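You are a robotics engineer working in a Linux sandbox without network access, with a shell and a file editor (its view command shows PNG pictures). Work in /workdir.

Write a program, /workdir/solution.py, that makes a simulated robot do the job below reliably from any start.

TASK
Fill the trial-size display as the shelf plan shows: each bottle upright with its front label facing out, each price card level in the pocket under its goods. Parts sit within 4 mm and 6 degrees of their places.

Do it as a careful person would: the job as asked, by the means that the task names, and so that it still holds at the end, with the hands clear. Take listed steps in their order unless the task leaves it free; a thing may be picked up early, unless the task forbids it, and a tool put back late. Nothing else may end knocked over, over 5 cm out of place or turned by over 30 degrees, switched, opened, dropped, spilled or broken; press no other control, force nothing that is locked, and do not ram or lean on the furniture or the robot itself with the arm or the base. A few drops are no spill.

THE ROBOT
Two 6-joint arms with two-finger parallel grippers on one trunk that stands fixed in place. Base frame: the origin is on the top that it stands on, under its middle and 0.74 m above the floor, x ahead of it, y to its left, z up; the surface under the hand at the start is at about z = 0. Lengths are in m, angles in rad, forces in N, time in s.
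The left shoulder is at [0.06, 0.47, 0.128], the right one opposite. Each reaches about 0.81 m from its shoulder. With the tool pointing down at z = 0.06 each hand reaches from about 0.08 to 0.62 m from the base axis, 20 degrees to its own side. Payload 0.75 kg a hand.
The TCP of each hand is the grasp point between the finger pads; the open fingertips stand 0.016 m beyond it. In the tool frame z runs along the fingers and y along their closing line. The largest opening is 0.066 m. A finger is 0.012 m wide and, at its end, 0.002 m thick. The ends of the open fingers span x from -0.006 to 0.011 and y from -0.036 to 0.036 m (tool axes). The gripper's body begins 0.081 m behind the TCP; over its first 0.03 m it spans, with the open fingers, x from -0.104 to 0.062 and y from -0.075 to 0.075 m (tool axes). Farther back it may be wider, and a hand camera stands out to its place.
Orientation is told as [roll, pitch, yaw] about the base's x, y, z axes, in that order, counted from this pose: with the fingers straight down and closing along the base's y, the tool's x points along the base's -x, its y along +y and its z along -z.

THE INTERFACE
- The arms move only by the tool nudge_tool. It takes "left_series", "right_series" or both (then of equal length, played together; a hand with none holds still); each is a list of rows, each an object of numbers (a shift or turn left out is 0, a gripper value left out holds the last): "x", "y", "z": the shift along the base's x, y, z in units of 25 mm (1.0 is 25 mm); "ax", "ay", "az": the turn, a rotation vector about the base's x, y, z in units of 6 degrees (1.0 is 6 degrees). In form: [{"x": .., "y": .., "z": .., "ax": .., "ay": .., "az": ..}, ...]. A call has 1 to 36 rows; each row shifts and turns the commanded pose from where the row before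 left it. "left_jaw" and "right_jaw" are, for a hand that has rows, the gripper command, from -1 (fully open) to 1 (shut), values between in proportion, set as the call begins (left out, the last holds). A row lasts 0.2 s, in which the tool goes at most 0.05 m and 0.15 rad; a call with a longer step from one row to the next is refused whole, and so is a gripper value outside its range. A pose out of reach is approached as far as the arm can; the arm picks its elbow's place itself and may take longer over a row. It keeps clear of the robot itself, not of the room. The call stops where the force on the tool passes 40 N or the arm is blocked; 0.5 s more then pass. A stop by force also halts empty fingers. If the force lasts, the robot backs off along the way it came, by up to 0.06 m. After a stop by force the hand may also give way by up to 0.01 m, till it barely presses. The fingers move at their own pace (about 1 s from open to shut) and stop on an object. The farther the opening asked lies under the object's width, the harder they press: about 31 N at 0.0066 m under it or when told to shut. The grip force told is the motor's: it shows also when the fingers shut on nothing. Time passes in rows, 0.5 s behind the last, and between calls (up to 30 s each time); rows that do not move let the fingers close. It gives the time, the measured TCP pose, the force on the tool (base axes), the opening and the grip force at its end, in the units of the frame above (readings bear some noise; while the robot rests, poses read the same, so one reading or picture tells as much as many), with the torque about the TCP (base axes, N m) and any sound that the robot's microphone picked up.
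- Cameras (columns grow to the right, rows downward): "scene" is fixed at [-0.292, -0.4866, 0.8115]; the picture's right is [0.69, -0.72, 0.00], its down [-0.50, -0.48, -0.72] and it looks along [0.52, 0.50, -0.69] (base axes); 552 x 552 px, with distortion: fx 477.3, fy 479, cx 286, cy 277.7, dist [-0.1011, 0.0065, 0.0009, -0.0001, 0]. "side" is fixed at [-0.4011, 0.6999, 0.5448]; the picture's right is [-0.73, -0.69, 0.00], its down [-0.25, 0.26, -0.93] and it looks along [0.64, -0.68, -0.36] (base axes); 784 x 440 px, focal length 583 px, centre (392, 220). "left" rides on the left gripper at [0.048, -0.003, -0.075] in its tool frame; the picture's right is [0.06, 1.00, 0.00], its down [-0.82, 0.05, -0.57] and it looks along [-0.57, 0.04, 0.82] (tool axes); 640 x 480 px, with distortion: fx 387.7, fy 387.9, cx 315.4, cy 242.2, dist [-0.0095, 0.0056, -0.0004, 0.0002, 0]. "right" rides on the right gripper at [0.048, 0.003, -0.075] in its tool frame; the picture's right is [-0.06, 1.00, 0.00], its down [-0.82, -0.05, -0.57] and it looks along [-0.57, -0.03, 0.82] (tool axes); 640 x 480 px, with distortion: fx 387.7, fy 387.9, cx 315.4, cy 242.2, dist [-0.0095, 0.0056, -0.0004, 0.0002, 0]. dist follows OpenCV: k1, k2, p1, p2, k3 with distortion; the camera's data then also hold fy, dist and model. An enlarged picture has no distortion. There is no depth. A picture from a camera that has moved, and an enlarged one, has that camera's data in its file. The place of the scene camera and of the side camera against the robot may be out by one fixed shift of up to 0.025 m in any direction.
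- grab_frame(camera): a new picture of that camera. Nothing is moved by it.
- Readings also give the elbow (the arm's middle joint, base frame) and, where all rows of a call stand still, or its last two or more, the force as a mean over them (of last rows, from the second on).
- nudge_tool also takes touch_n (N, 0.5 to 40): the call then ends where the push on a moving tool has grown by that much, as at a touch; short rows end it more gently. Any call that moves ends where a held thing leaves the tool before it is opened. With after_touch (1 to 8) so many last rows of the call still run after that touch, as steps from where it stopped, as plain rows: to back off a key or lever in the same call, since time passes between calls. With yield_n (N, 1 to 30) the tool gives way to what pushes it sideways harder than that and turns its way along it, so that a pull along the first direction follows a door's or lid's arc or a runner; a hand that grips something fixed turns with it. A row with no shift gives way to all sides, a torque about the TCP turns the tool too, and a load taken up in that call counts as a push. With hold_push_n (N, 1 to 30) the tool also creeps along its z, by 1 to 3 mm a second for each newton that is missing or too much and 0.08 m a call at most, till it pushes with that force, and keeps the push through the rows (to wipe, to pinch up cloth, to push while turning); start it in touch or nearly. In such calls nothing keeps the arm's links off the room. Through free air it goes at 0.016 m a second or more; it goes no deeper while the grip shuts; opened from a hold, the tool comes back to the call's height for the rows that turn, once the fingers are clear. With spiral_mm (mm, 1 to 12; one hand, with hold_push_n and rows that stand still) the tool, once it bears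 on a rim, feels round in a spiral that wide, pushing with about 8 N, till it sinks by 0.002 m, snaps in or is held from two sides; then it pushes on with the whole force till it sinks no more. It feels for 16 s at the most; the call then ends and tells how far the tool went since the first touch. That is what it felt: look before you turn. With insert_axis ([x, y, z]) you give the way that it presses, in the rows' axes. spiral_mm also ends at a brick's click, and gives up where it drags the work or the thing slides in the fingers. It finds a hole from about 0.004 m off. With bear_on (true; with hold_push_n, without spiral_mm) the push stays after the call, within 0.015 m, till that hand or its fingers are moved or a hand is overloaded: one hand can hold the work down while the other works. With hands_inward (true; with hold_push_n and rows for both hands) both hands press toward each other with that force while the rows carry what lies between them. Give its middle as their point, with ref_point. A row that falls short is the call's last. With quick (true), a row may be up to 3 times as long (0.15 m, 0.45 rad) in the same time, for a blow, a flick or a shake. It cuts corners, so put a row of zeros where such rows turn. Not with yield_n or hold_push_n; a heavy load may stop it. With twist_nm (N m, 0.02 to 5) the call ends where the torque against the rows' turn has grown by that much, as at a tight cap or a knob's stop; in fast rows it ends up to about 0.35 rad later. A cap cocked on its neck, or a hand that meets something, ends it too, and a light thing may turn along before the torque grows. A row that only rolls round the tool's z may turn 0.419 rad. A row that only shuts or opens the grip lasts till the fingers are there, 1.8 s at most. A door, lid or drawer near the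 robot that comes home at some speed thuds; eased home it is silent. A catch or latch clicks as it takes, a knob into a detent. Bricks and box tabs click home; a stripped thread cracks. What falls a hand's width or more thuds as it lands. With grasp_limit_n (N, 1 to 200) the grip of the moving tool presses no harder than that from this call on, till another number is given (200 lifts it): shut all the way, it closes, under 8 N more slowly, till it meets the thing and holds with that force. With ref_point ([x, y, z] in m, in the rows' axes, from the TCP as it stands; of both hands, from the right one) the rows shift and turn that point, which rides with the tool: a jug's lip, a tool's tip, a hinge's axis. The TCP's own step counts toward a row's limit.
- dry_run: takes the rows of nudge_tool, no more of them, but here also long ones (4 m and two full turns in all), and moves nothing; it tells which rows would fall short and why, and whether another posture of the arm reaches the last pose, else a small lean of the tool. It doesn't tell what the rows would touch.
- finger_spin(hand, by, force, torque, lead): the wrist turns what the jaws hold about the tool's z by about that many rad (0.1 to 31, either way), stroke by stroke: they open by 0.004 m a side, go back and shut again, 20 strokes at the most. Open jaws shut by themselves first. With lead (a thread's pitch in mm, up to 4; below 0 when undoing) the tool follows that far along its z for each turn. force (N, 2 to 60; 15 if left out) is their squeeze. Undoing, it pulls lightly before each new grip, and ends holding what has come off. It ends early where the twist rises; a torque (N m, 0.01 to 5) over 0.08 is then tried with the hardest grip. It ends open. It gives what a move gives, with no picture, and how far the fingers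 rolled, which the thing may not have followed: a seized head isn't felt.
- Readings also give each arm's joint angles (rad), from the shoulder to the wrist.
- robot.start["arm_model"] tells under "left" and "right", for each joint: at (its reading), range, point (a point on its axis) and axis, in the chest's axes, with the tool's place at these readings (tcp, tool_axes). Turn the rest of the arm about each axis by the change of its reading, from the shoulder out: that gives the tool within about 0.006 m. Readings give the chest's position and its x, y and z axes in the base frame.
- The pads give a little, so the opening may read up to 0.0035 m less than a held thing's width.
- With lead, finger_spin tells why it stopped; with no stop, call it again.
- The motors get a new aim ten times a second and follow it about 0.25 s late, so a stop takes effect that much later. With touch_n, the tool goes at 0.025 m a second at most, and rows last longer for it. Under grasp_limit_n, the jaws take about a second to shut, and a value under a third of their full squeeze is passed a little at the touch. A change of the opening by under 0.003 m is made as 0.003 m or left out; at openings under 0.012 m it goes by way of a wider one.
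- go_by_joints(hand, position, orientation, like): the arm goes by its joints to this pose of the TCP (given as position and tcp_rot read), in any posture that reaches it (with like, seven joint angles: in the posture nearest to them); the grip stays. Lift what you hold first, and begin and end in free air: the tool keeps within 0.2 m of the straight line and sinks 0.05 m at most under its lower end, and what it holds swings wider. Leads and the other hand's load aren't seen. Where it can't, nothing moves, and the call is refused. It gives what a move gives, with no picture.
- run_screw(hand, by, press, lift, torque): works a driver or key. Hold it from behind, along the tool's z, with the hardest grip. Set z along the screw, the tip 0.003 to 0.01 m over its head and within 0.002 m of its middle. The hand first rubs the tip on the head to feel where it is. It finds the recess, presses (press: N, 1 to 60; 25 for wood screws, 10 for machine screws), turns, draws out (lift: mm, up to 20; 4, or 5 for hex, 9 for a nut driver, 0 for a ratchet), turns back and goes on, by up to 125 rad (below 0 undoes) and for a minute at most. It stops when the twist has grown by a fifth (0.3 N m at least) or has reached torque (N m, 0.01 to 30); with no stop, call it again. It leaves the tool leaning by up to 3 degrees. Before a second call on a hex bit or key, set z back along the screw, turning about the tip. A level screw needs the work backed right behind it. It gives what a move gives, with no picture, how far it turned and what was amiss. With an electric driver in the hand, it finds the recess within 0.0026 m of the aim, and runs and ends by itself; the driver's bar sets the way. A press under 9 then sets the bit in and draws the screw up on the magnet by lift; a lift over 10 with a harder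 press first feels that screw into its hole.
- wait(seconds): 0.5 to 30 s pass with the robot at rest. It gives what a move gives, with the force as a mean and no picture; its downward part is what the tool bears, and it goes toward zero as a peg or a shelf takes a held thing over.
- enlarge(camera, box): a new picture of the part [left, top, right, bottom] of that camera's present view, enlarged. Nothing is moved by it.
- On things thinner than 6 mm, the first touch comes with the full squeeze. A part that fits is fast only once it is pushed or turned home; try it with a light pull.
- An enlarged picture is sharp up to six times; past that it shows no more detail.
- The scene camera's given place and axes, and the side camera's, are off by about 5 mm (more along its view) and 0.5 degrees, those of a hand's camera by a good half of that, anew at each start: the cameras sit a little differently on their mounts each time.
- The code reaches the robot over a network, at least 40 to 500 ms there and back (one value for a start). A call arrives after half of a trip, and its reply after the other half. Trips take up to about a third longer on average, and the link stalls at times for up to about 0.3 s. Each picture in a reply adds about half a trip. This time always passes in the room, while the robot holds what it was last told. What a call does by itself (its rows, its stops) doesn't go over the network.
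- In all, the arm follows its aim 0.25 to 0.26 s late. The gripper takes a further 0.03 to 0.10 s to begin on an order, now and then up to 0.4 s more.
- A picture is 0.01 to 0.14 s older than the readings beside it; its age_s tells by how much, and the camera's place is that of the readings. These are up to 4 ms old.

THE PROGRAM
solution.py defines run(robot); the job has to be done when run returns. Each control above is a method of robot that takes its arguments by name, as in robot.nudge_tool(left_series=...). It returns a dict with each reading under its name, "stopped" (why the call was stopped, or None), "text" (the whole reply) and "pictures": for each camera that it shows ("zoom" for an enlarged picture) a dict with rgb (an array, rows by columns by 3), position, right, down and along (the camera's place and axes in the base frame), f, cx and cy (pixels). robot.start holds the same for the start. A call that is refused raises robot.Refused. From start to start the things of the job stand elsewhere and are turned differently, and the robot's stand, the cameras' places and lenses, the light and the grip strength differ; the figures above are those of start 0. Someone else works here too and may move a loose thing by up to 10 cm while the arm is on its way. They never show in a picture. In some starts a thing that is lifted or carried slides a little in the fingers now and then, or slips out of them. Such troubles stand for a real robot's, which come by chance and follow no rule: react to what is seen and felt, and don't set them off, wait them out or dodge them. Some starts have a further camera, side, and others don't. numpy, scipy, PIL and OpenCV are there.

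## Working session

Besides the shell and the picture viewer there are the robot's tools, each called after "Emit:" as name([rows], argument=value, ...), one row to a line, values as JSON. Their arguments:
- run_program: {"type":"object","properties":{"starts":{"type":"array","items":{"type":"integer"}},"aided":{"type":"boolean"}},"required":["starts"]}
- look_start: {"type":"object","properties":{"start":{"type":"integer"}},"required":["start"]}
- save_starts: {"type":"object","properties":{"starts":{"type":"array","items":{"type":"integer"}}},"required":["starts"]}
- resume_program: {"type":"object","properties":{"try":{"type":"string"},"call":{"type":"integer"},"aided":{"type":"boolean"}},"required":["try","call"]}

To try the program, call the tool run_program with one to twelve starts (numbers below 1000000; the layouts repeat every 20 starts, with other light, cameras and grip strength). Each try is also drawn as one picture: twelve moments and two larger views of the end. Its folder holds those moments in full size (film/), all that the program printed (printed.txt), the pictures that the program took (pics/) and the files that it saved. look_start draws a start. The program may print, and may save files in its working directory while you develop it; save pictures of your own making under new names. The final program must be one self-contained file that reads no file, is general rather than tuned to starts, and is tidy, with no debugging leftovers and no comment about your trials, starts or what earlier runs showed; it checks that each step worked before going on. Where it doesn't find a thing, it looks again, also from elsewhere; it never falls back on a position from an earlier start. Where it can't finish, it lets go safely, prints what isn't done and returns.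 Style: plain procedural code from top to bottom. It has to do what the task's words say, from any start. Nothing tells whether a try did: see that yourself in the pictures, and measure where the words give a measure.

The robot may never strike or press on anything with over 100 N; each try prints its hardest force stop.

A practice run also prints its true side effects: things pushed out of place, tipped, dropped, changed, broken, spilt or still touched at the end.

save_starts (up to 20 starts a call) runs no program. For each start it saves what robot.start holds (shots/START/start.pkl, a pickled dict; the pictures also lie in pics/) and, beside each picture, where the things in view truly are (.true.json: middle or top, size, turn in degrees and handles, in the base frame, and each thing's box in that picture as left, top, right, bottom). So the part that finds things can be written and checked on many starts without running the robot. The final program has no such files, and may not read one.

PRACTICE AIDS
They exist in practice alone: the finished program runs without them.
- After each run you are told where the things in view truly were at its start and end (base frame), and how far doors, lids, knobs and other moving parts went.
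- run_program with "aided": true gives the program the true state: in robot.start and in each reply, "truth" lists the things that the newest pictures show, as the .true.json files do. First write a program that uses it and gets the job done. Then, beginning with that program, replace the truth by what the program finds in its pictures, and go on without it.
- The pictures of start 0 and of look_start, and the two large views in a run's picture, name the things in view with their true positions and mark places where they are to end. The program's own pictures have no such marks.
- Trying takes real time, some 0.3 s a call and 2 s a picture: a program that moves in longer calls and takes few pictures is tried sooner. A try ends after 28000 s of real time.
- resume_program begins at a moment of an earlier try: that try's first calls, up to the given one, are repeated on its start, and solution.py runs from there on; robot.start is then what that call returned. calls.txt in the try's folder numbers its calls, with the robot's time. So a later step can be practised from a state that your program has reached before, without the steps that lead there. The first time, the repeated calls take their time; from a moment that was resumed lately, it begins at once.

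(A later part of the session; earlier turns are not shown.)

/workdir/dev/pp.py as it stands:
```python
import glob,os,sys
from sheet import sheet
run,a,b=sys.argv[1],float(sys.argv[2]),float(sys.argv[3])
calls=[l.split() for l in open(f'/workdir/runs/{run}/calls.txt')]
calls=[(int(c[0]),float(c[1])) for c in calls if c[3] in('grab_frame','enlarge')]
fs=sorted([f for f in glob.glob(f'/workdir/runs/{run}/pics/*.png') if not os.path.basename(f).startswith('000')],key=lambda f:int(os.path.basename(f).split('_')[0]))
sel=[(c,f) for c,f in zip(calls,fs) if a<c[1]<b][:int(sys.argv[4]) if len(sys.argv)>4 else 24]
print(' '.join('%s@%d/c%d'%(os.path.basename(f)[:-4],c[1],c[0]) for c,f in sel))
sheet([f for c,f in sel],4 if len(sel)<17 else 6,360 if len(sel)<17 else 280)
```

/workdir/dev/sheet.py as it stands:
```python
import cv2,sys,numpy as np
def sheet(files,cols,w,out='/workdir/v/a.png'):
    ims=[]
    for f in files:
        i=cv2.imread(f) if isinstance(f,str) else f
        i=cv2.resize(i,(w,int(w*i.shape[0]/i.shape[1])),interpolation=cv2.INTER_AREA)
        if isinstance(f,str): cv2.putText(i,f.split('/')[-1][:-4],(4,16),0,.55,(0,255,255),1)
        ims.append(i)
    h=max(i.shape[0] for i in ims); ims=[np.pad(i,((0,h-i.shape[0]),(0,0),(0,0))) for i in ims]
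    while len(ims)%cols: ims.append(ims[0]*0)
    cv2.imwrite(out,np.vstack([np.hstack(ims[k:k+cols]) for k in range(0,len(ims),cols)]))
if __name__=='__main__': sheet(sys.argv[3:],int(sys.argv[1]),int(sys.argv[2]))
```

```bash
cd /workdir && cat src/e_motion.py
```

```text
# ---------------------------------------------------------------- keeping clear

def chain(start, end, radii):
    """Balls of these radii (mm), evenly spread from start to end."""
    points = np.moveaxis(np.linspace(start, end, len(radii)), 0, -2)
    return np.concatenate([points, np.broadcast_to(np.array(radii)[:, None] * MM, points.shape[:-1] + (1,))], -1)


def moved_balls(T, balls):
    points = apply(T, balls[:, :3])
    return np.concatenate([points, np.broadcast_to(balls[:, 3:], points.shape[:-1] + (1,))], -1)


HAND_BALLS = np.vstack([balls_at(grid([-4, 19], np.linspace(-58, 58, 6), [-97]), 20),
                        balls_at([(-80, 0, -108), (-45, 0, -110), (50, 0, -84), (0, 0, -140)], [34, 28, 16, 38])])
ROBOT_BALLS = np.vstack([chain((0, 0, .02), (-.005, 0, .08), [58, 45]), chain((-.015, 0, .13), (-.14, 0, .63), [30] * 12),
                         *[chain(shoulder * [1, 1, -.2], shoulder, [115, 70, 60]) for shoulder in SHOULDERS.values()]])

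# The robot keeps the left hand 10 mm from these upright cylinders round its trunk and the arm's foot: x, y, radius and height.
# For the right hand they are mirrored.
BARRED = np.array([(0, 0, 50, 40), (-3, 0, 29, 100), (-20, 0, 18, 180), (-42, 0, 14, 270), (60, 470, 108, 38), (60, 470, 74, 158)]) * MM


def hand_balls(gap):
    fingers = [(x, side * (gap / 2 / MM + y), z, radius) for side in (-1, 1)
               for x, y, z, radius in ((4, 1.5, 11, 5.5), (5, 2.5, 1, 8), (5, 4, -14, 11), (6, 7, -34, 15), (7, 11, -60, 20))]
    return np.vstack([np.array(fingers) * MM, HAND_BALLS])


def arm_balls(arm, q, gap):
    elbow, wrist, _ = elbow_and_wrist(arm.name, q + arm.errors[:6])
    links = chain(wrist + arm.errors[6:9], elbow + arm.errors[6:9], [48, 45, 38, 32, 35, 45, 68])
    return np.concatenate([moved_balls(true_tool(arm, q), hand_balls(gap)), links], -2)


def robot_balls(arms):
    balls = [ROBOT_BALLS]
    for arm in arms:
        shoulder, q = SHOULDERS[arm.name] + arm.errors[6:9], arm.q + arm.errors[:6]
        corner = shoulder + about(2, q[0]) @ about(1, q[1]) @ (UPPER_ARM * UP)
        balls += [arm_balls(arm, arm.q, arm.gap), chain(shoulder, corner, [40, 38, 36, 36, 36, 36, 40, 50])]
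    return np.vstack(balls)


def room_around(balls, boxes, others):
    """For each set of balls, its least distance from the top, from the boxes and from the other balls."""
    frames, corners = boxes
    flat = balls.reshape(-1, 4).astype(np.float32)
    nearest = flat[:, 2].copy()
    for frame, (low, high) in zip(frames.astype(np.float32), corners.astype(np.float32)):
        local = frame[:3, :3] @ flat[:, :3].T + frame[:3, 3:]
        outside = np.maximum(np.maximum(low[:, None] - local, local - high[:, None]), 0)
        nearest = np.minimum(nearest, np.sqrt((outside * outside).sum(0)))
    others = others.astype(np.float32)
    for first in range(0, len(flat), 10000):
        part = slice(first, first + 10000)
        squares = (flat[part, :3] ** 2).sum(1)[:, None] - 2 * flat[part, :3] @ others[:, :3].T + (others[:, :3] ** 2).sum(1)
        nearest[part] = np.minimum(nearest[part], (np.sqrt(abs(squares)) - others[:, 3]).min(1))
    return (nearest - flat[:, 3]).reshape(balls.shape[:-1]).min(-1)


def room_by_robot(arm, q, gap):
    """How much nearer to itself the robot, which goes by its readings, would let the hand go at each of these."""
    x, y, z, radius = np.moveaxis(moved_balls(tool_for(arm.name, q), hand_balls(gap)), -1, 0)[..., None]
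    aside = np.hypot(x - BARRED[:, 0], arm.side * y - BARRED[:, 1]) - BARRED[:, 2]
    return (np.hypot(np.maximum(aside, 0), np.maximum(z - BARRED[:, 3], 0)) - radius).min((-2, -1)) - 10 * MM


def solids(world, but=None):
    return [thing for thing in world.fixtures + world.parts if thing is not but]


def obstacles(world, but=None):
    return box_set(solids(world, but) + world.no_go)


def clearance(world, arm, q):
    """How much room the arm and what it holds would have at each of these joint readings."""
    balls = arm_balls(arm, q, arm.gap)
    if arm.held:
        balls = np.concatenate([balls, moved_balls(true_tool(arm, q) @ arm.grip, arm.held.model.balls)], -2)
    room = room_around(balls, obstacles(world, arm.held), robot_balls([other_arm(world, arm)]))
    return np.minimum(room, room_by_robot(arm, q, arm.gap))


def other_arm(world, arm):
    return world.arms[world.arms[0] is arm]


def play(q):
    """How far the joints are from the ends of their ranges."""
    return np.minimum(q - JOINT_RANGES[:, 0], JOINT_RANGES[:, 1] - q).min(-1)


def joint_line(start, end):
    return np.linspace(start, end, int(length((end - start) * LEVERS) / .012) + 3)


def toll(room):
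    """How many times its length a way counts where it leaves this much room."""
    return 1 + (1.3 * MARGIN / np.maximum(room, 2 * MM)) ** 3


def waypoints(arm, ends, count):
    """Joint readings, scattered over the space between and round these two, through which a way might lead."""
    tools = true_tool(arm, ends)
    low, high = tools[:, :3, 3].min(0) - (.22, .12, .03), tools[:, :3, 3].max(0) + (.08, .12, .2)
    between = true_tool(arm, ends[0] + rng.random((count, 1)) * (ends[1] - ends[0]))
    between[:, :3, 3] = rng.uniform(low, high, (count, 3))
    close = [nudged(tool, rng.normal(size=(count // 12, 6)) * [.025, .025, .025, .06, .06, .1] + [0, 0, .04, 0, 0, 0]) for tool in tools]
    above = [raised(tool, np.arange(.02, .2, .02)) for tool in tools]
    q = readings_for(arm, np.vstack([nudged(between, rng.normal(size=(count, 6)) * [0, 0, 0, .2, .2, .25]), *close, *above]))
    return q[play(q) > 0]


def cheapest_way(nodes, pairs, guesses, cost, hop):
    """The cheapest way from the first node to the second over these pairs, whose guessed costs are checked as needed."""
    costs, checked = dict(zip(map(tuple, np.sort(pairs)), guesses)), set()
    for _ in range(400):
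        graph = csr_matrix((np.fromiter(costs.values(), float) + hop, np.transpose(list(costs))), (len(nodes),) * 2)
        distances, previous = dijkstra(graph, False, 1, return_predecessors=True)
        if distances[0] > 1e5:
            break
        way = [0]
        while way[-1] != 1:
            way.append(previous[way[-1]])
        fresh = {(min(pair), max(pair)) for pair in zip(way, way[1:])} - checked
        if not fresh:
            return nodes[way]
        costs.update({pair: cost(*nodes[list(pair)]) for pair in fresh})
        checked |= fresh
    return None


def route(world, arm, goal):
    """Joint readings that lead from where the arm is to goal, by a way that is short and roomy."""
    ends = np.array([arm.q, goal])
    room = clearance(world, arm, ends)
    if room[1] < -6 * MM or play(goal) < -.1:
        raise Trouble('the %s arm cannot get there' % arm.name)

    def least(q, margin, widening):
        return np.minimum((room - 2 * MM + widening * length((q[:, None] - ends) * LEVERS)).min(1), margin)

    def cost(start, end):
        q = joint_line(start, end)
        gaps = clearance(world, arm, q)
        return length((end - start) * LEVERS) * toll(gaps).mean() + 1e6 * (gaps < least(q, 6 * MM, .05)).any()

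    direct = joint_line(*ends)
    if (clearance(world, arm, direct) > least(direct, 2 * MARGIN, .3)).all():
        return [goal]
    for count in (2500, 6000, 12000):
        nodes = waypoints(arm, ends, count)
        gaps = clearance(world, arm, nodes)
        free = gaps > least(nodes, 6 * MM, .05)
        nodes, tolls = np.vstack([ends, nodes[free]]), toll(np.r_[room, gaps[free]])
        spans, neighbours = cKDTree(nodes * LEVERS).query(nodes * LEVERS, range(2, min(len(nodes), 16) + 1))
        pairs = np.column_stack([np.repeat(np.arange(len(nodes)), neighbours.shape[1]), neighbours.ravel()])
        way = cheapest_way(nodes, pairs, spans.ravel() * tolls[pairs].mean(1), cost, .005)
        if way is not None:
            way = np.vstack([ends, way[1:-1]])
            pairs = np.column_stack(np.triu_indices(len(way), 1))
            return cheapest_way(way, pairs, length((way[pairs[:, 0]] - way[pairs[:, 1]]) * LEVERS), cost, .08)[1:]
    raise Trouble('no free way for the %s arm' % arm.name)


# ---------------------------------------------------------------- moving

def take_readings(world, reply):
    for arm in world.arms:
        arm.q, arm.gap = joints_for(arm.name, read_tool(reply, arm.name)), reply[arm.name + '_finger_gap']
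        if arm.held:
            arm.held.T = true_tool(arm, arm.q) @ arm.grip


def command(world, arm, rows, **options):
    reply = world.robot.nudge_tool(**{arm.name + '_series': rows}, **options)
    take_readings(world, reply)
    if reply['stopped'] or any('out of reach' in key for key in reply):
        arm.aim, arm.sag = read_tool(reply, arm.name), USUAL_SAG
        raise Trouble('the %s arm stopped: %s' % (arm.name, reply['stopped'] or 'out of reach'))


def send(world, arm, aims):
    """Command the arm to these joint readings, one after the other."""
    rows = []
    for aim in tool_for(arm.name, np.array(aims)):
        step, arm.aim = offset(aim, arm.aim), aim
        parts = int(max(length(step[:3]) / .048, length(step[3:]) / .14)) + 1
        rows += [dict(zip(('x', 'y', 'z', 'ax', 'ay', 'az'), map(float, step / parts / ROW_UNITS)))] * parts
    for first in range(0, len(rows), 36):
        command(world, arm, rows[first:first + 36])


def drive(world, arm, path, speed):
    """Ease the arm along these closely spaced joint readings, leading each joint by its sag and its friction."""
    tools = tool_for(arm.name, path)
    steps = offset(tools[1:], tools[:-1])
    marks = np.r_[0, np.cumsum(np.maximum(length(steps[:, :3]) / .032, length(steps[:, 3:]) / .1))]
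    order = np.arange(int(marks[-1] / speed) + 3)
    shares = np.cumsum(np.minimum(np.minimum(order + 1, len(order) - order), 3))
    q, slack, aims = arm.q, 0, []
    for mark in shares / shares[-1] * marks[-1]:
        last, q = q, np.array([np.interp(mark, marks, joint) for joint in path.T])
        slack = np.clip(slack + (q - last) / .002, -1, 1)
        aims.append(q + arm.sag + FRICTION * slack)
    send(world, arm, aims + aims[-1:] * 3 + [q + arm.sag])
    arm.sag = np.clip(arm.sag + (q - arm.q) * np.clip(marks[-1] / 3, .55, .9), -.09, .09)


def back_off(world, arm):
    """Take the hand from the edge of the barred space, in one step toward where there is most room."""
    q = readings_for(arm, pose(20 * MM * unit(rng.normal(size=(300, 3)))) @ true_tool(arm, arm.q))
    send(world, arm, [q[np.argmax(clearance(world, arm, q) - (play(q) < 0))] + arm.sag] * 3)


def travel_to_readings(world, arm, goal):
    arm.fix = pose()
    if room_by_robot(arm, arm.q, arm.gap) < MM:
        back_off(world, arm)
    for q in route(world, arm, goal):
        path = np.linspace(arm.q, q, 40)
        drive(world, arm, path, np.clip(clearance(world, arm, path).min() / .035, .3, .7 if arm.held else .9))


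def travel(world, arm, T):
    arm.fix = pose()
    travel_to_readings(world, arm, readings_for(arm, T))


def glide(world, arm, T, speed=.25):
    """Move the tool in a straight line."""
    now = true_tool(arm, arm.q)
    path = readings_for(arm, nudged(now, np.outer(np.linspace(0, 1, 12), offset(T, now))))
    if play(path[-1]) < min(-.12, play(arm.q)):
        raise Trouble('out of the %s arm\'s reach' % arm.name)
    drive(world, arm, path, speed)


def settle(world, arm, T, within=.8 * MM):
    """Bring the tool to this pose, and correct what the soft joints leave over; it does not push on against something."""
    misses, sags = [], []
    for _ in range(6):
        misses.append(offset(T, true_tool(arm, arm.q)) * [1, 1, 1, .1, .1, .1])
        sags.append(arm.sag)
        if max(length(misses[-1].reshape(2, 3))) < within:
            break
        if len(misses) > 2 and length(misses[-1]) > 2 * MM and length(misses[-1] - misses[-3]) < .7 * MM:
            arm.sag = sags[-3]
            break
        glide(world, arm, T)


def set_fingers(world, arm, gap):
    command(world, arm, [{}] * 3, **{arm.name + '_jaw': float(1 - 2 * gap / OPEN)})
```

```bash
cd /workdir && cat src/g_parts.py | sed -n '385,800p'; cat src/h_job.py
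```

```text
    views += all_pictures(world)
    find_bottles(world, views)
    check(world, all_bottles(world), views, .6)


# ---------------------------------------------------------------- choosing moves

EASY, MOST_TRIES = 5, 12
# Where a card's foot is aimed, try by try, in mm from the middle of its pocket.
CARD_AIMS = [(-.5, -.3), (-.5, -.3), (-.5, -1.1), (-.5, .5), (-1.3, -.3), (.5, -.3), (-.5, -.3)]


def hover(tool):
    """The pose from which the hand goes down to this one, and to which it backs off."""
    return raised(tool, 30 * MM) @ pose(-25 * MM * UP)


def tool_costs(world, arm, part, hold, tools):
    """How awkward it is for the arm to have its fingers round the part at each of these tool poses; inf where it cannot."""
    q, hovering, lifted = [readings_for(arm, poses) for poses in (tools, hover(tools), raised(tools, part.model.lift))]
    spare = np.min([play(q), play(hovering), play(lifted)], 0)
    possible = (spare > 0) & (abs(tools[:, 2, 1]) < .15) & (tools[:, 2, 2] < .05)
    costs = np.full(len(tools), np.inf)
    if possible.any():
        balls = arm_balls(arm, q[possible], hold.opening)
        balls[:, 10:, 3] += 6 * MM
        balls[:, :4, 3] -= 4 * MM
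        room = room_around(np.hstack([balls, arm_balls(arm, hovering[possible], OPEN)]), obstacles(world, part), ROBOT_BALLS)
        room = np.min([room, room_by_robot(arm, q[possible], hold.opening), room_by_robot(arm, hovering[possible], OPEN)], 0)
        pitch = np.arctan2(-tools[possible, 2, 0], -tools[possible, 2, 2])
        costs[possible] = np.where(room > 3 * MM, .008 / room, np.inf) + .12 / (spare[possible] + .06) + ((pitch - .05) / .45) ** 2
    return costs


def grasp_costs(world, part, hold, T):
    """For each arm, the cost of each of this hold's grasps on the part in the pose T."""
    return [tool_costs(world, arm, part, hold, T @ hold.grasps) for arm in world.arms]


def distrust(part, arm, hold):
    """What each of this hold's grasps costs more because ones like it have failed on the part."""
    gaps = [apart(hold.grasps, failed.grasp) / 20 for failed in part.failures if failed.arm is arm]
    return 3 * np.exp(-np.square(gaps)).sum(0)


def best_carry(world, part, hold, starts, target):
    """The best way to carry the part to target, given the costs of grasping it where it starts."""
    carries = []
    for arm, costs in zip(world.arms, starts):
        costs, usable = costs + distrust(part, arm, hold), np.isfinite(costs)
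        if usable.any():
            costs[usable] += tool_costs(world, arm, part, hold, target @ hold.grasps[usable])
        carries.append(Record(cost=costs.min(), arm=arm, part=part, hold=hold, grasp=hold.grasps[costs.argmin()], target=target))
    return cheapest(carries)


def cheapest(carries):
    return min(carries, key=lambda carry: carry.cost, default=Record(cost=np.inf))


def free_spots(world, part):
    """Poses, in random order, in which the bottle could stand on the top with room round it."""
    spots = standing(np.arange(.09, .56, .015), np.arange(*world.span, .015), [0])
    spots = spots[room_around(moved_balls(spots, balls_at([(0, 0, 66)], 0)), obstacles(world, part), ROBOT_BALLS) > 65 * MM]
    spots = spots[np.argsort(rng.random(len(spots)) * (.02 + abs(spots[:, 1, 3])) ** 2)]
    return spots @ pose(axes=about(2, rng.integers(24, size=len(spots)) * 15 * DEG))


def is_free(world, part, place):
    """Whether no other part is in the way of this one at the place."""
    others = box_set([other for other in world.parts if other is not part])
    return room_around(moved_balls(place.T, part.model.balls), others, ROBOT_BALLS) > 0


def plan(world, part, place, away_from=None):
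    """The next carry that brings the part to the place: straight there, or to a spot where it is taken anew.

    With away_from, the part is only put aside, clear of these points.
    """
    best, usual, easiest = cheapest([]), part.model.hold, np.inf
    for hold in part.model.holds_lying if is_lying(part.T) else [usual]:
        starts = grasp_costs(world, part, hold, part.T)
        if away_from is None and is_free(world, part, place):
            best = cheapest([best, best_carry(world, part, hold, starts, place.T)])
        if best.cost > EASY and not is_card(part) and np.isfinite(starts).any():
            spots = free_spots(world, part)
            if away_from is not None:
                spots = spots[length(spots[:, None, :3, 3] - away_from).min(1) > .17]
            for spot in np.vstack([spots[:90], spots[90::len(spots) // 30 + 1]]):
                carry = best_carry(world, part, hold, starts, spot)
                easiest = min(easiest, carry.cost)
                if carry.cost < best.cost:
                    onward = best_carry(world, part, usual, grasp_costs(world, part, usual, spot), place.T).cost
                    carry.cost += 2 + min(onward, 40 + 50 * abs(spot[1, 3]))
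                    best = cheapest([best, carry])
    if is_lying(part.T) and min(best.cost, easiest) > 2.5 * EASY:
        best = cheapest([best] + [plan_relaying(world, part, hold) for hold in part.model.holds_lying])
    best.place, best.steps = place, [pick, deliver]
    return best


def plan_relaying(world, part, hold):
    """The best carry that lays a fallen bottle down elsewhere, where there is room to stand it up."""
    best, starts = cheapest([]), grasp_costs(world, part, hold, part.T)
    if not np.isfinite(starts).any():
        return best
    spots = free_spots(world, part) @ pose(-middle_of(part) * [1, 1, 0]) @ part.T
    spots = spots[room_around(moved_balls(raised(spots, .03), part.model.balls), obstacles(world, part), ROBOT_BALLS) > 25 * MM]
    from_cap_end = hold.grasps[hold.grasps[:, 2, 2] < -.55]
    for spot in spots[rng.permutation(len(spots))[:150]]:
        carry = best_carry(world, part, hold, starts, spot)
        if carry.cost + 2 * EASY < best.cost:
            carry.cost += 2 * EASY + min(tool_costs(world, arm, part, hold, spot @ from_cap_end).min() for arm in world.arms)
            best = cheapest([best, carry])
    return best


def plan_shove(world, part, place, arm, count=15000):
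    """The stroke of the shut fingers that slides and turns a fallen bottle so that the hand gets most room at its cap."""
    spots = np.c_[middle_of(part)[:2] + rng.uniform(-.11, .11, (count, 2)), np.full(count, 26 * MM)]
    ways = unit((apply(part.T, np.outer(rng.uniform(.01, .11, count), UP)) - spots) * [1, 1, 0])
    starts = pose(spots, pointing(rng.uniform(0, 2 * np.pi, count), rng.uniform(0, .7, count)))
    levers = np.cross(spots - middle_of(part), ways) * UP
    steps = .05 * np.c_[ways * .04 ** 2, levers] / (.04 ** 2 + levers[:, 2:] ** 2)

    def room(tools, but=None):
        q = readings_for(arm, tools)
        allowed = (play(q) > .05) & (room_by_robot(arm, q, 0) > 8 * MM)
        return np.where(allowed, room_around(arm_balls(arm, q, 0), obstacles(world, but), ROBOT_BALLS), -1)

    possible, middle = room(pose(.02 * ways) @ starts) < 0, pose(part.model.middle[0])
    for share in (0, .5, 1):
        moved = nudged(part.T @ middle, share * steps) @ inverse(middle)
        possible &= (room(raised(starts, share * .05)) > 3 * MM) & (room(pose(share * .065 * ways) @ starts, part) > 6 * MM)
        possible &= room_around(moved_balls(raised(moved, .015), part.model.balls), obstacles(world, part), ROBOT_BALLS) > -2 * MM
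    if not possible.any():
        return cheapest([])
    starts, ways, grasps = starts[possible], ways[possible], part.model.holds_lying[0].grasps
    grasps = grasps[np.argsort(abs((part.T @ grasps)[:, 2, 1]) + (part.T @ grasps)[:, 2, 2] / 4)[:12]]
    rooms = room_around(moved_balls(moved[possible, None] @ grasps, HAND_BALLS), obstacles(world, part), ROBOT_BALLS).mean(1)
    best = rooms.argmax()
    return Record(steps=[shove], cost=-rooms[best], arm=arm, part=part, place=place, grasp=inverse(part.T) @ starts[best],
                  start=starts[best], end=pose(.065 * ways[best]) @ starts[best])


def suited(world, place):
    """The parts that could go to this place, the nearest first."""
    taken = [other.part for other in world.places if other is not place]
    parts = [part for part in world.parts if (part.sort, part.kind) == (place.sort, place.kind) and not among(part, taken)]
    return sorted(parts, key=lambda part: length(part.T[:3, 3] - place.T[:3, 3]))


def open_places(world):
    """Enter which part stands at which place; gives the places that still need work."""
    for place in world.places:
        place.part = None
        place.part = next((part for part in suited(world, place) if miss(part, place) < 5), None)
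    return [place for place in world.places if not (place.part and miss(place.part, place) < min(.6 + .04 * place.tries, .8))]


def make_room(world, cramped):
    """Carries that take standing bottles away from these parts and places: into the back row if they belong there."""
    points = np.array([point for part, place in cramped for point in [middle_of(part)] + is_card(part) * [place.T[:3, 3]]])
    for part in sorted(loose_bottles(world), key=lambda part: length(part.T[:3, 3] - points).min()):
        back, front = [place for place in world.places if (place.sort, place.kind) == (part.sort, part.kind)]
        if length(part.T[:3, 3] - points).min() < .16 and is_upright(part.T):
            yield plan(world, part, back) if is_free(world, part, back) else plan(world, part, front, points)


def offers(world, places):
    """Moves, best first. What needs most room goes first: fallen bottles, cards, the back row, the front row."""
    cramped = [(part, place) for place in places if place.tries < MOST_TRIES - 3
               for part in suited(world, place) if is_card(part) or not is_upright(part.T)]
    if cramped:
        carries = [plan(world, part, place) for part, place in sorted(cramped, key=lambda pair: is_card(pair[0]))]
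        yield from (carry for carry in carries if carry.cost < 2 * EASY)
        yield from make_room(world, cramped)
        yield from (carry for carry in carries if np.isfinite(carry.cost) and len(carry.part.failures) < 4)
        for part, place in cramped:
            if not is_card(part):
                yield cheapest([plan_shove(world, part, place, arm) for arm in world.arms])
    for place in sorted(places, key=lambda place: (place.row, place.part is None, place.tries)):
        parts = [place.part] if place.part else suited(world, place)
        yield cheapest([plan(world, part, place) for part in parts if is_free(world, part, place)])


def choose(world):
    places = [place for place in open_places(world) if place.tries < MOST_TRIES]
    return next((move for move in offers(world, places) if np.isfinite(move.cost) and move.place.tries < MOST_TRIES), None)


# ---------------------------------------------------------------- carrying

def measure(world, part, arm):
    """Find the part, which is at rest, from where the arm's hand is now."""
    found = locate(world, part, pictures_of(world, part, arm))
    if found.score < CONVINCING:
        raise Trouble('the %s is not to be seen where it was' % part.name)
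    part.T = found.T
    take_bearings(arm, found.views[0])


def gripping(arm):
    return bool(arm.held) and abs(arm.gap - arm.hold.thickness) < 5 * MM


def measure_held(world, carry):
    """Find how the part sits in the fingers, and where it is."""
    arm, part = carry.arm, carry.part
    if not gripping(arm):
        raise Trouble('the %s is not in the fingers' % part.name)
    views = pictures_of(world, part, arm)
    take_bearings(arm, views[0])
    tool = true_tool(arm, arm.q)
    axes = np.kron(np.eye(2), tool[:3, :3])
    play_in_hand = np.diag(np.square([3 * MM, .7 * MM, 3 * MM, .7 * DEG, 5 * DEG, .7 * DEG])) if is_card(part) else spread(4, 4, 4, 5)
    covariance = axes @ play_in_hand @ axes.T + views[0].covariance
    found = refit(world, part, views, tool @ arm.grip, tool @ arm.seat, covariance)
    if found.score < PLAIN or is_lying(carry.origin):
        swings = tool @ pose(carry.hold.pads, about(1, np.arange(-94.5, 95, 4.5) * DEG)) @ pose(-carry.hold.pads) @ inverse(carry.grasp)
        swung = best_of([refit(world, part, views, T, T, covariance) for T in swings])
        if swung.score > max(found.score + .04, CONVINCING):
            found, arm.seat = swung, inverse(tool) @ swung.T
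    if found.score < CONVINCING:
        raise Trouble('the %s is not to be seen in the fingers' % part.name)
    take_bearings(arm, found.views[0])
    part.T, arm.grip = found.T, inverse(true_tool(arm, arm.q)) @ found.T


def pick(world, carry):
    arm, part, planned = carry.arm, carry.part, carry.part.T @ carry.grasp
    park(world, other_arm(world, arm))
    set_fingers(world, arm, OPEN)
    travel(world, arm, hover(planned))
    settle(world, arm, hover(planned), 3 * MM)
    measure(world, part, arm)
    if part.failures and apart(part.T @ carry.grasp, planned) > 15:
        carry.grasp = carry.hold.grasps[apart(part.T @ carry.hold.grasps, planned).argmin()]
    tool = part.T @ carry.grasp
    if apart(tool, planned) > 15:
        raise Trouble('the %s is not where it was' % part.name)
    set_fingers(world, arm, carry.hold.opening)
    settle(world, arm, raised(tool, 25 * MM), 2 * MM)
    settle(world, arm, raised(tool, 3 * MM), 2 * MM)
    settle(world, arm, tool)
    set_fingers(world, arm, 0)
    arm.held, arm.hold, carry.origin = part, carry.hold, part.T
    arm.grip = arm.seat = inverse(carry.grasp)
    if not gripping(arm):
        raise Trouble('the fingers did not close on the %s' % part.name)
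    if is_lying(part.T):
        glide(world, arm, raised(tool, 150 * MM))
        measure_held(world, carry)
    else:
        glide(world, arm, raised(tool, part.model.lift))


def line_up(world, carry, goal):
    """Correct the held part's pose until the cameras see it at goal."""
    for _ in range(4):
        settle(world, carry.arm, goal @ inverse(carry.arm.grip), .6 * MM)
        measure_held(world, carry)
        step = offset(carry.part.T, goal)
        if length(step[:2]) < MM and length(step[3:]) < 1.5 * DEG:
            break


def can_put(world, carry, target):
    """Whether the arm has the reach and the room to set the part down at target, as it sits in the fingers."""
    tool = target @ inverse(carry.arm.grip)
    return is_card(carry.part) or np.isfinite(tool_costs(world, carry.arm, carry.part, carry.hold, tool[None])[0])


def put(world, carry, target):
    """Set the held part down: a card is first dipped into its slot, to see that it does not catch on the rim."""
    arm, part, model, helper = carry.arm, carry.part, carry.part.model, other_arm(world, carry.arm)
    exact = is_card(part) or is_upright(target) and target[2, 3] > .02
    park(world, helper)
    travel(world, arm, raised(target, model.lift) @ inverse(arm.grip))
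    settle(world, arm, raised(target, model.lift) @ inverse(arm.grip), 3 * MM)
    if exact or part.failures:
        attempt(turn_camera_to, world, helper, surface_of(Record(T=raised(target, model.poise), model=model)))
    grip = arm.grip
    measure_held(world, carry)
    if length(offset(arm.grip, grip)[3:]) > 8 * DEG and not can_put(world, carry, target):
        raise Trouble('the %s has swung in the fingers' % part.name)
    for count, (x, y) in enumerate(CARD_AIMS):
        aim = target @ pose(np.array([x, y, 0]) * MM) if is_card(part) else target
        if exact:
            line_up(world, carry, raised(aim, model.poise))
        else:
            settle(world, arm, raised(aim, model.poise) @ inverse(arm.grip))
        glide(world, arm, raised(aim, model.dip) @ inverse(arm.grip), .1)
        measure_held(world, carry)
        step = offset(part.T, raised(target, max(model.dip, 0)))
        allowed = (2.5 if is_card(part) else 1.5 + .2 * count if exact else 8) * MM
        if length(step[:2]) < allowed and step[2] < 2.5 * MM and length(step[3:]) < 3.5 * DEG:
            break
        glide(world, arm, raised(true_tool(arm, arm.q), model.poise - model.dip))
    else:
        raise Trouble('the %s does not go where it should' % part.name)
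    if is_card(part):
        glide(world, arm, raised(aim, 8 * MM) @ inverse(arm.grip), .1)
        glide(world, arm, raised(aim, -2 * MM) @ inverse(arm.grip), .1)
    part.T = target if is_card(part) else pose(np.r_[part.T[:2, 3], target[2, 3]], target[:3, :3])
    let_go(world, arm)
    measure(world, part, arm)


def let_go(world, arm):
    arm.held = None
    set_fingers(world, arm, arm.hold.opening)
    tool = true_tool(arm, arm.q)
    glide(world, arm, raised(tool, 25 * MM))
    glide(world, arm, hover(tool))
    set_fingers(world, arm, OPEN)


def refuge(world, carry):
    """Where on the top the held bottle can best be stood as it is gripped."""
    part = carry.part
    spots = np.vstack([free_spots(world, part)[:800] for _ in range(4)])
    costs = tool_costs(world, carry.arm, part, carry.hold, spots @ inverse(carry.arm.grip)) + 5 * length(spots[:, :3, 3] - part.T[:3, 3])
    if not np.isfinite(costs).any():
        raise Trouble('there is nowhere to stand the %s' % part.name)
    return spots[costs.argmin()]


def deliver(world, carry):
    """Put the held part at its target, or aside if it sits in the fingers in a way that does not allow that."""
    put(world, carry, carry.target if can_put(world, carry, carry.target) else refuge(world, carry))


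def put_back(world, carry):
    put(world, carry, carry.origin if is_card(carry.part) else refuge(world, carry))


def rise(world, arm):
    glide(world, arm, raised(true_tool(arm, arm.q), arm.held.model.lift))


def lower(world, arm):
    """Bring the held part straight down onto whatever is under it."""
    heights = -np.arange(0, .5, .002)
    room = room_around(moved_balls(raised(arm.held.T, heights), arm.held.model.balls), box_set(solids(world, arm.held)), ROBOT_BALLS)
    glide(world, arm, raised(true_tool(arm, arm.q), heights[np.argmax(room < 0)]), .15)


def recover(world, carry):
    """After a mishap, get the hand empty and clear, and find out where the part is."""
    arm, part = carry.arm, carry.part
    part.failures.append(carry)
    print('Recovering from a mishap with the %s.' % part.name)
    for step in (deliver, deliver, put_back, put_back):
        if gripping(arm):
            attempt(rise, world, arm)
            attempt(step, world, carry)
    if gripping(arm):
        attempt(lower, world, arm)
    if arm.held:
        attempt(let_go, world, arm)
    find_again(world, part, all_pictures(world))


def shove(world, stroke):
    arm, part = stroke.arm, stroke.part
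    park(world, other_arm(world, arm))
    park(world, arm)
    set_fingers(world, arm, 0)
    travel(world, arm, raised(stroke.start, .05))
    settle(world, arm, raised(stroke.start, .05), 2 * MM)
    measure(world, part, arm)
    glide(world, arm, stroke.start, .12)
    settle(world, arm, stroke.start, 2 * MM)
    glide(world, arm, stroke.end, .12)
    glide(world, arm, raised(stroke.end, .05))
    del part.failures[1:]
    park(world, arm)
    set_fingers(world, arm, OPEN)
    find_again(world, part, all_pictures(world))


def fill(world):
    while move := choose(world):
        move.place.tries += 1
        went_well = all(attempt(step, world, move) for step in move.steps)
        if not went_well:
            attempt(recover, world, move)
        open_places(world)
        attempt(watch, world, loose_bottles(world) if went_well else all_bottles(world))


def prepare(world):
    find_things(world, survey(world))


def run(robot):
    start = robot.start
    world = Record(robot=robot, arms=[make_arm(start, name) for name in SHOULDERS], parts=[], places=[],
                   display=Record(model=display_model(), T=pose()), fixtures=[], no_go=[UNKNOWN])
    arms = {arm.name: arm for arm in world.arms}
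    world.cameras = {name: make_camera(picture, arms.get(name)) for name, picture in start['pictures'].items()}
    if attempt(prepare, world):
        for _ in range(4):
            attempt(fill, world)
            attempt(inspect, world)
            if not open_places(world):
                break
    park_both(world)
    if not world.places:
        print('Not done: nothing was put into the display.')
    for place in open_places(world):
        print('Not done: the %s %s %s.' % (place.kind, place.sort, ('in its pocket', 'in the back row', 'in the front row')[place.row]))
```

View /workdir/v/a.png

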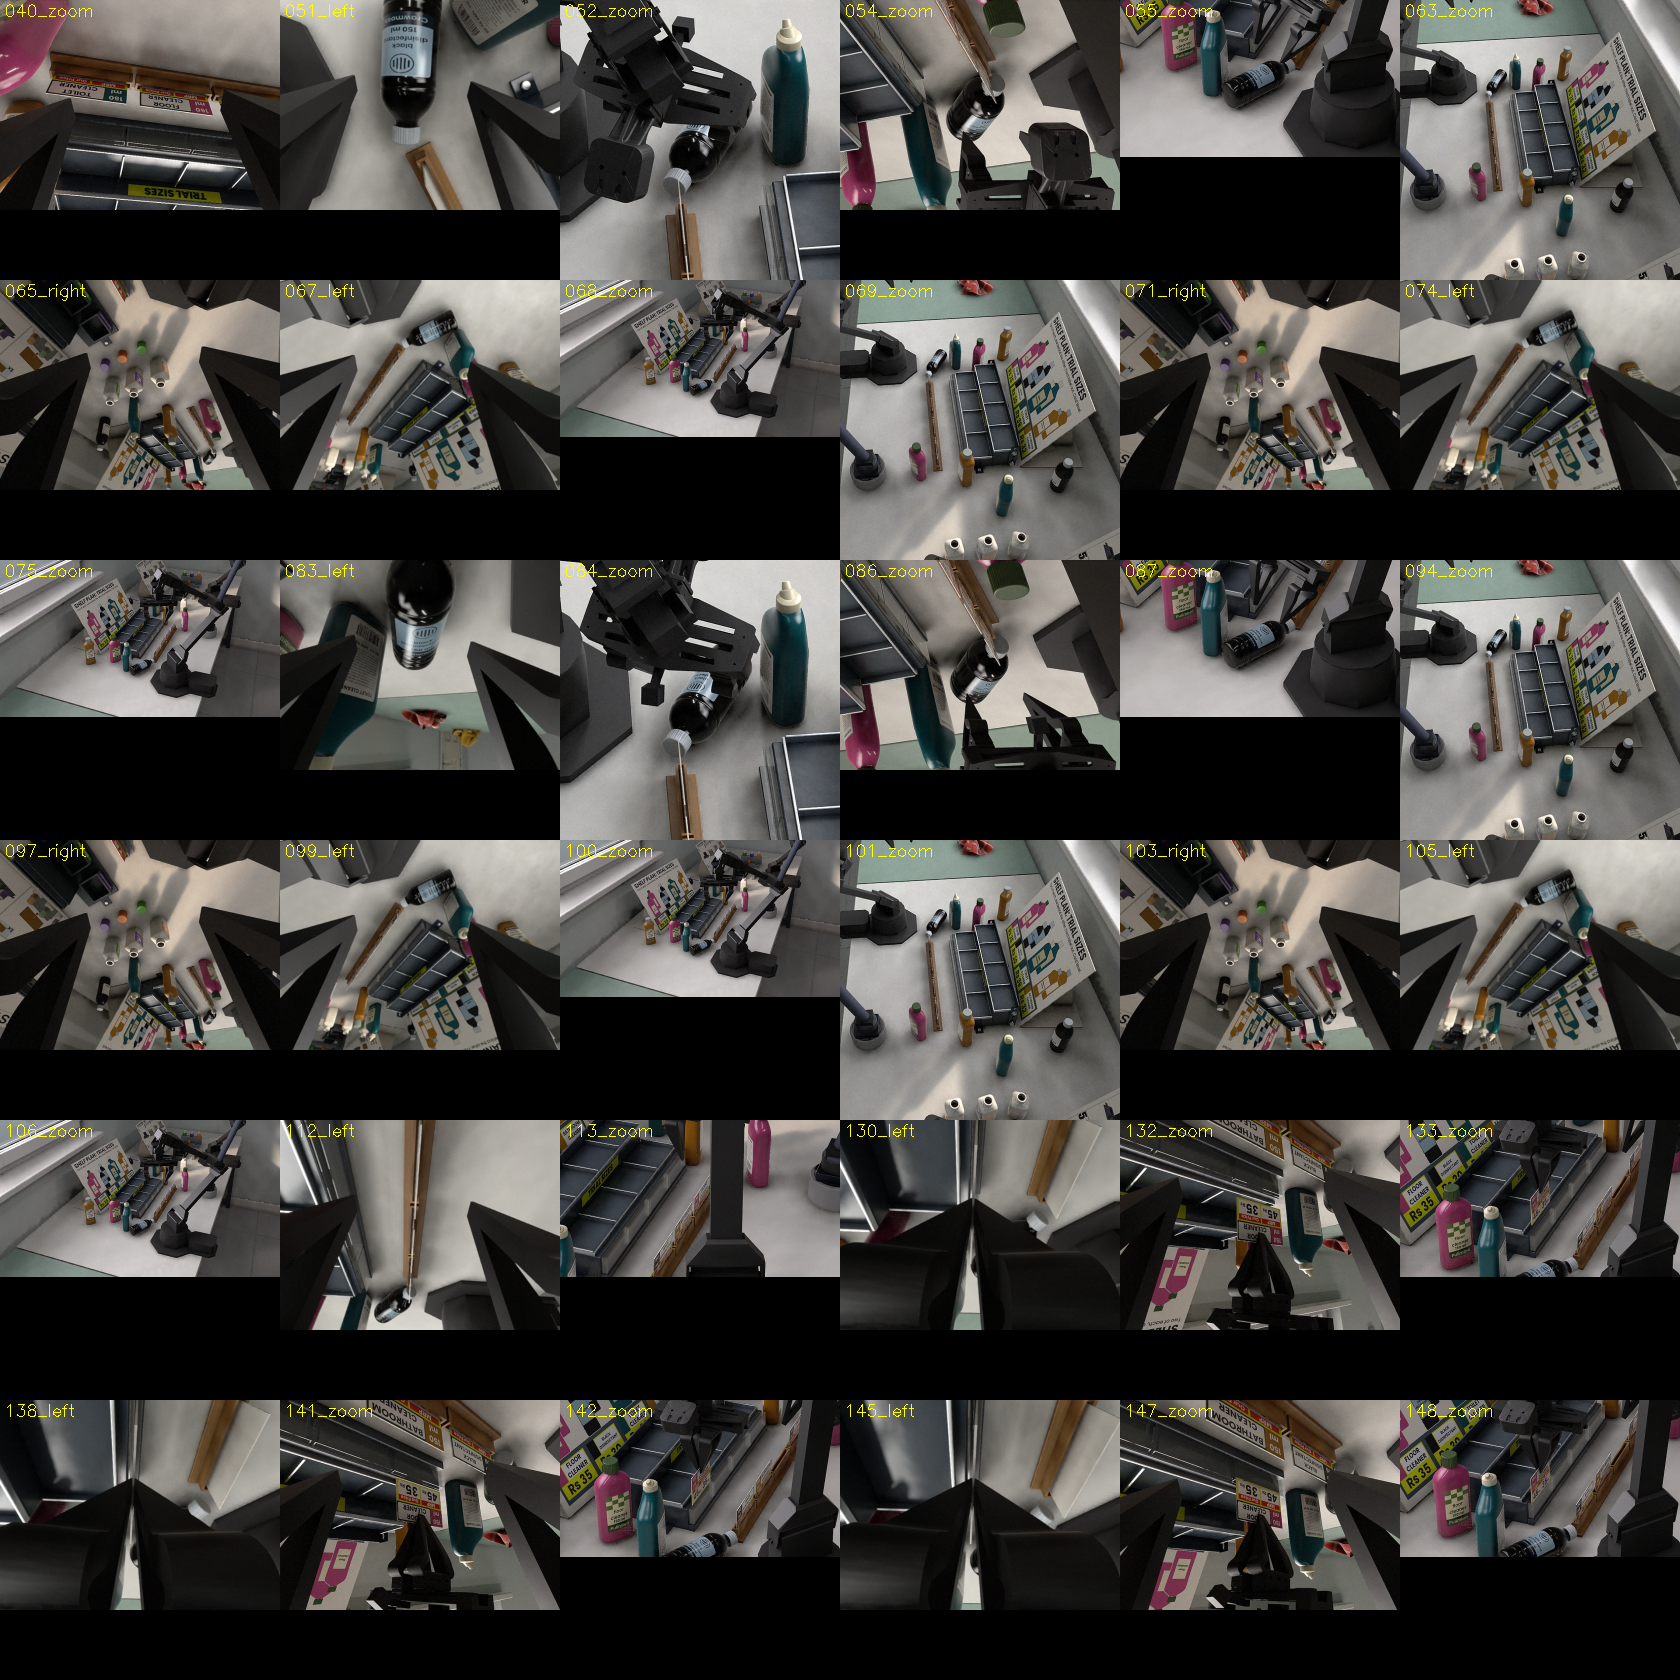

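```bash
cd /workdir/dev && python3 pp.py 042_start277 455 760 36; awk '$2>480 && $2<760' ../runs/042_start277/calls.txt | awk '{printf "%s:%s:%s ", $1,$2,substr($4,1,1)} END{print ""}'
```

```text
242_left@461/c208 243_zoom@462/c209 245_zoom@463/c211 246_zoom@464/c212 255_left@483/c220 256_zoom@484/c221 258_zoom@485/c223 259_zoom@486/c224 268_left@518/c232 269_zoom@518/c233 271_right@520/c235 272_zoom@520/c236 289_left@572/c251 290_zoom@573/c252 292_right@574/c254 293_zoom@575/c255 297_left@587/c259 298_zoom@588/c260 300_right@589/c262 301_zoom@590/c263 305_left@600/c266 306_zoom@600/c267 308_right@602/c269 309_zoom@602/c270 312_left@611/c273 313_zoom@612/c274 315_right@613/c276 316_zoom@614/c277 324_left@632/c284 325_zoom@632/c285 327_right@634/c287 328_zoom@634/c288 331_left@644/c291 332_zoom@644/c292 334_right@646/c294 335_zoom@646/c295
218:482.1:n 219:483.4:w 220:483.7:g 221:484.0:e 222:485.4:w 223:485.6:e 224:486.0:e 225:493.1:n 226:499.1:n 227:503.5:n 228:506.1:n 229:512.6:n 230:516.5:n 231:517.8:w 232:518.1:g 233:518.5:e 234:519.9:w 235:520.1:g 236:520.5:e 237:530.5:n 238:532.9:n 239:535.3:n 240:537.7:n 241:540.0:n 242:541.7:n 243:544.5:n 244:550.7:n 245:554.5:n 246:556.9:n 247:561.6:n 248:569.5:n 249:571.1:n 250:572.4:w 251:572.7:g 252:573.1:e 253:574.5:w 254:574.8:g 255:575.2:e 256:583.8:n 257:586.1:n 258:587.4:w 259:587.6:g 260:588.0:e 261:589.6:w 262:589.8:g 263:590.3:e 264:598.7:n 265:599.9:w 266:600.2:g 267:600.5:e 268:601.9:w 269:602.2:g 270:602.6:e 271:610.3:n 272:611.5:w 273:611.7:g 274:612.1:e 275:613.5:w 276:613.8:g 277:614.2:e 278:622.2:n 279:624.4:n 280:626.6:n 281:628.8:n 282:631.0:n 283:632.2:w 284:632.5:g 285:632.8:e 286:634.2:w 287:634.5:g 288:634.9:e 289:643.0:n 290:644.2:w 291:644.5:g 292:644.9:e 293:646.3:w 294:646.5:g 295:646.9:e 296:654.4:n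 297:656.6:n 298:657.8:w 299:658.1:g 300:658.5:e 301:659.9:w 302:660.1:g 303:660.5:e 304:667.0:n 305:668.3:w 306:668.5:g 307:668.9:e 308:670.4:w 309:670.6:g 310:671.1:e 311:676.5:n 312:679.2:n 313:682.0:n 314:683.8:n 315:685.1:w 316:685.4:g 317:685.8:e 318:687.1:w 319:687.3:g 320:687.7:e 321:694.6:n 322:700.2:n 323:705.3:n 324:705.6:e 325:707.0:w 326:707.3:g 327:708.7:w 328:709.0:g 329:709.5:e 330:710.2:e 331:711.6:w 332:711.9:g 333:713.3:w 334:713.5:g 335:714.1:e 336:716.3:n 337:722.4:n 338:728.0:n 339:730.4:n 340:731.7:w 341:731.9:g 342:732.3:e 343:734.8:n 344:737.6:n 345:740.2:n 346:742.3:n 347:744.5:n 348:746.7:n 349:748.9:n 350:750.5:n 351:753.9:n 352:757.0:n 
```

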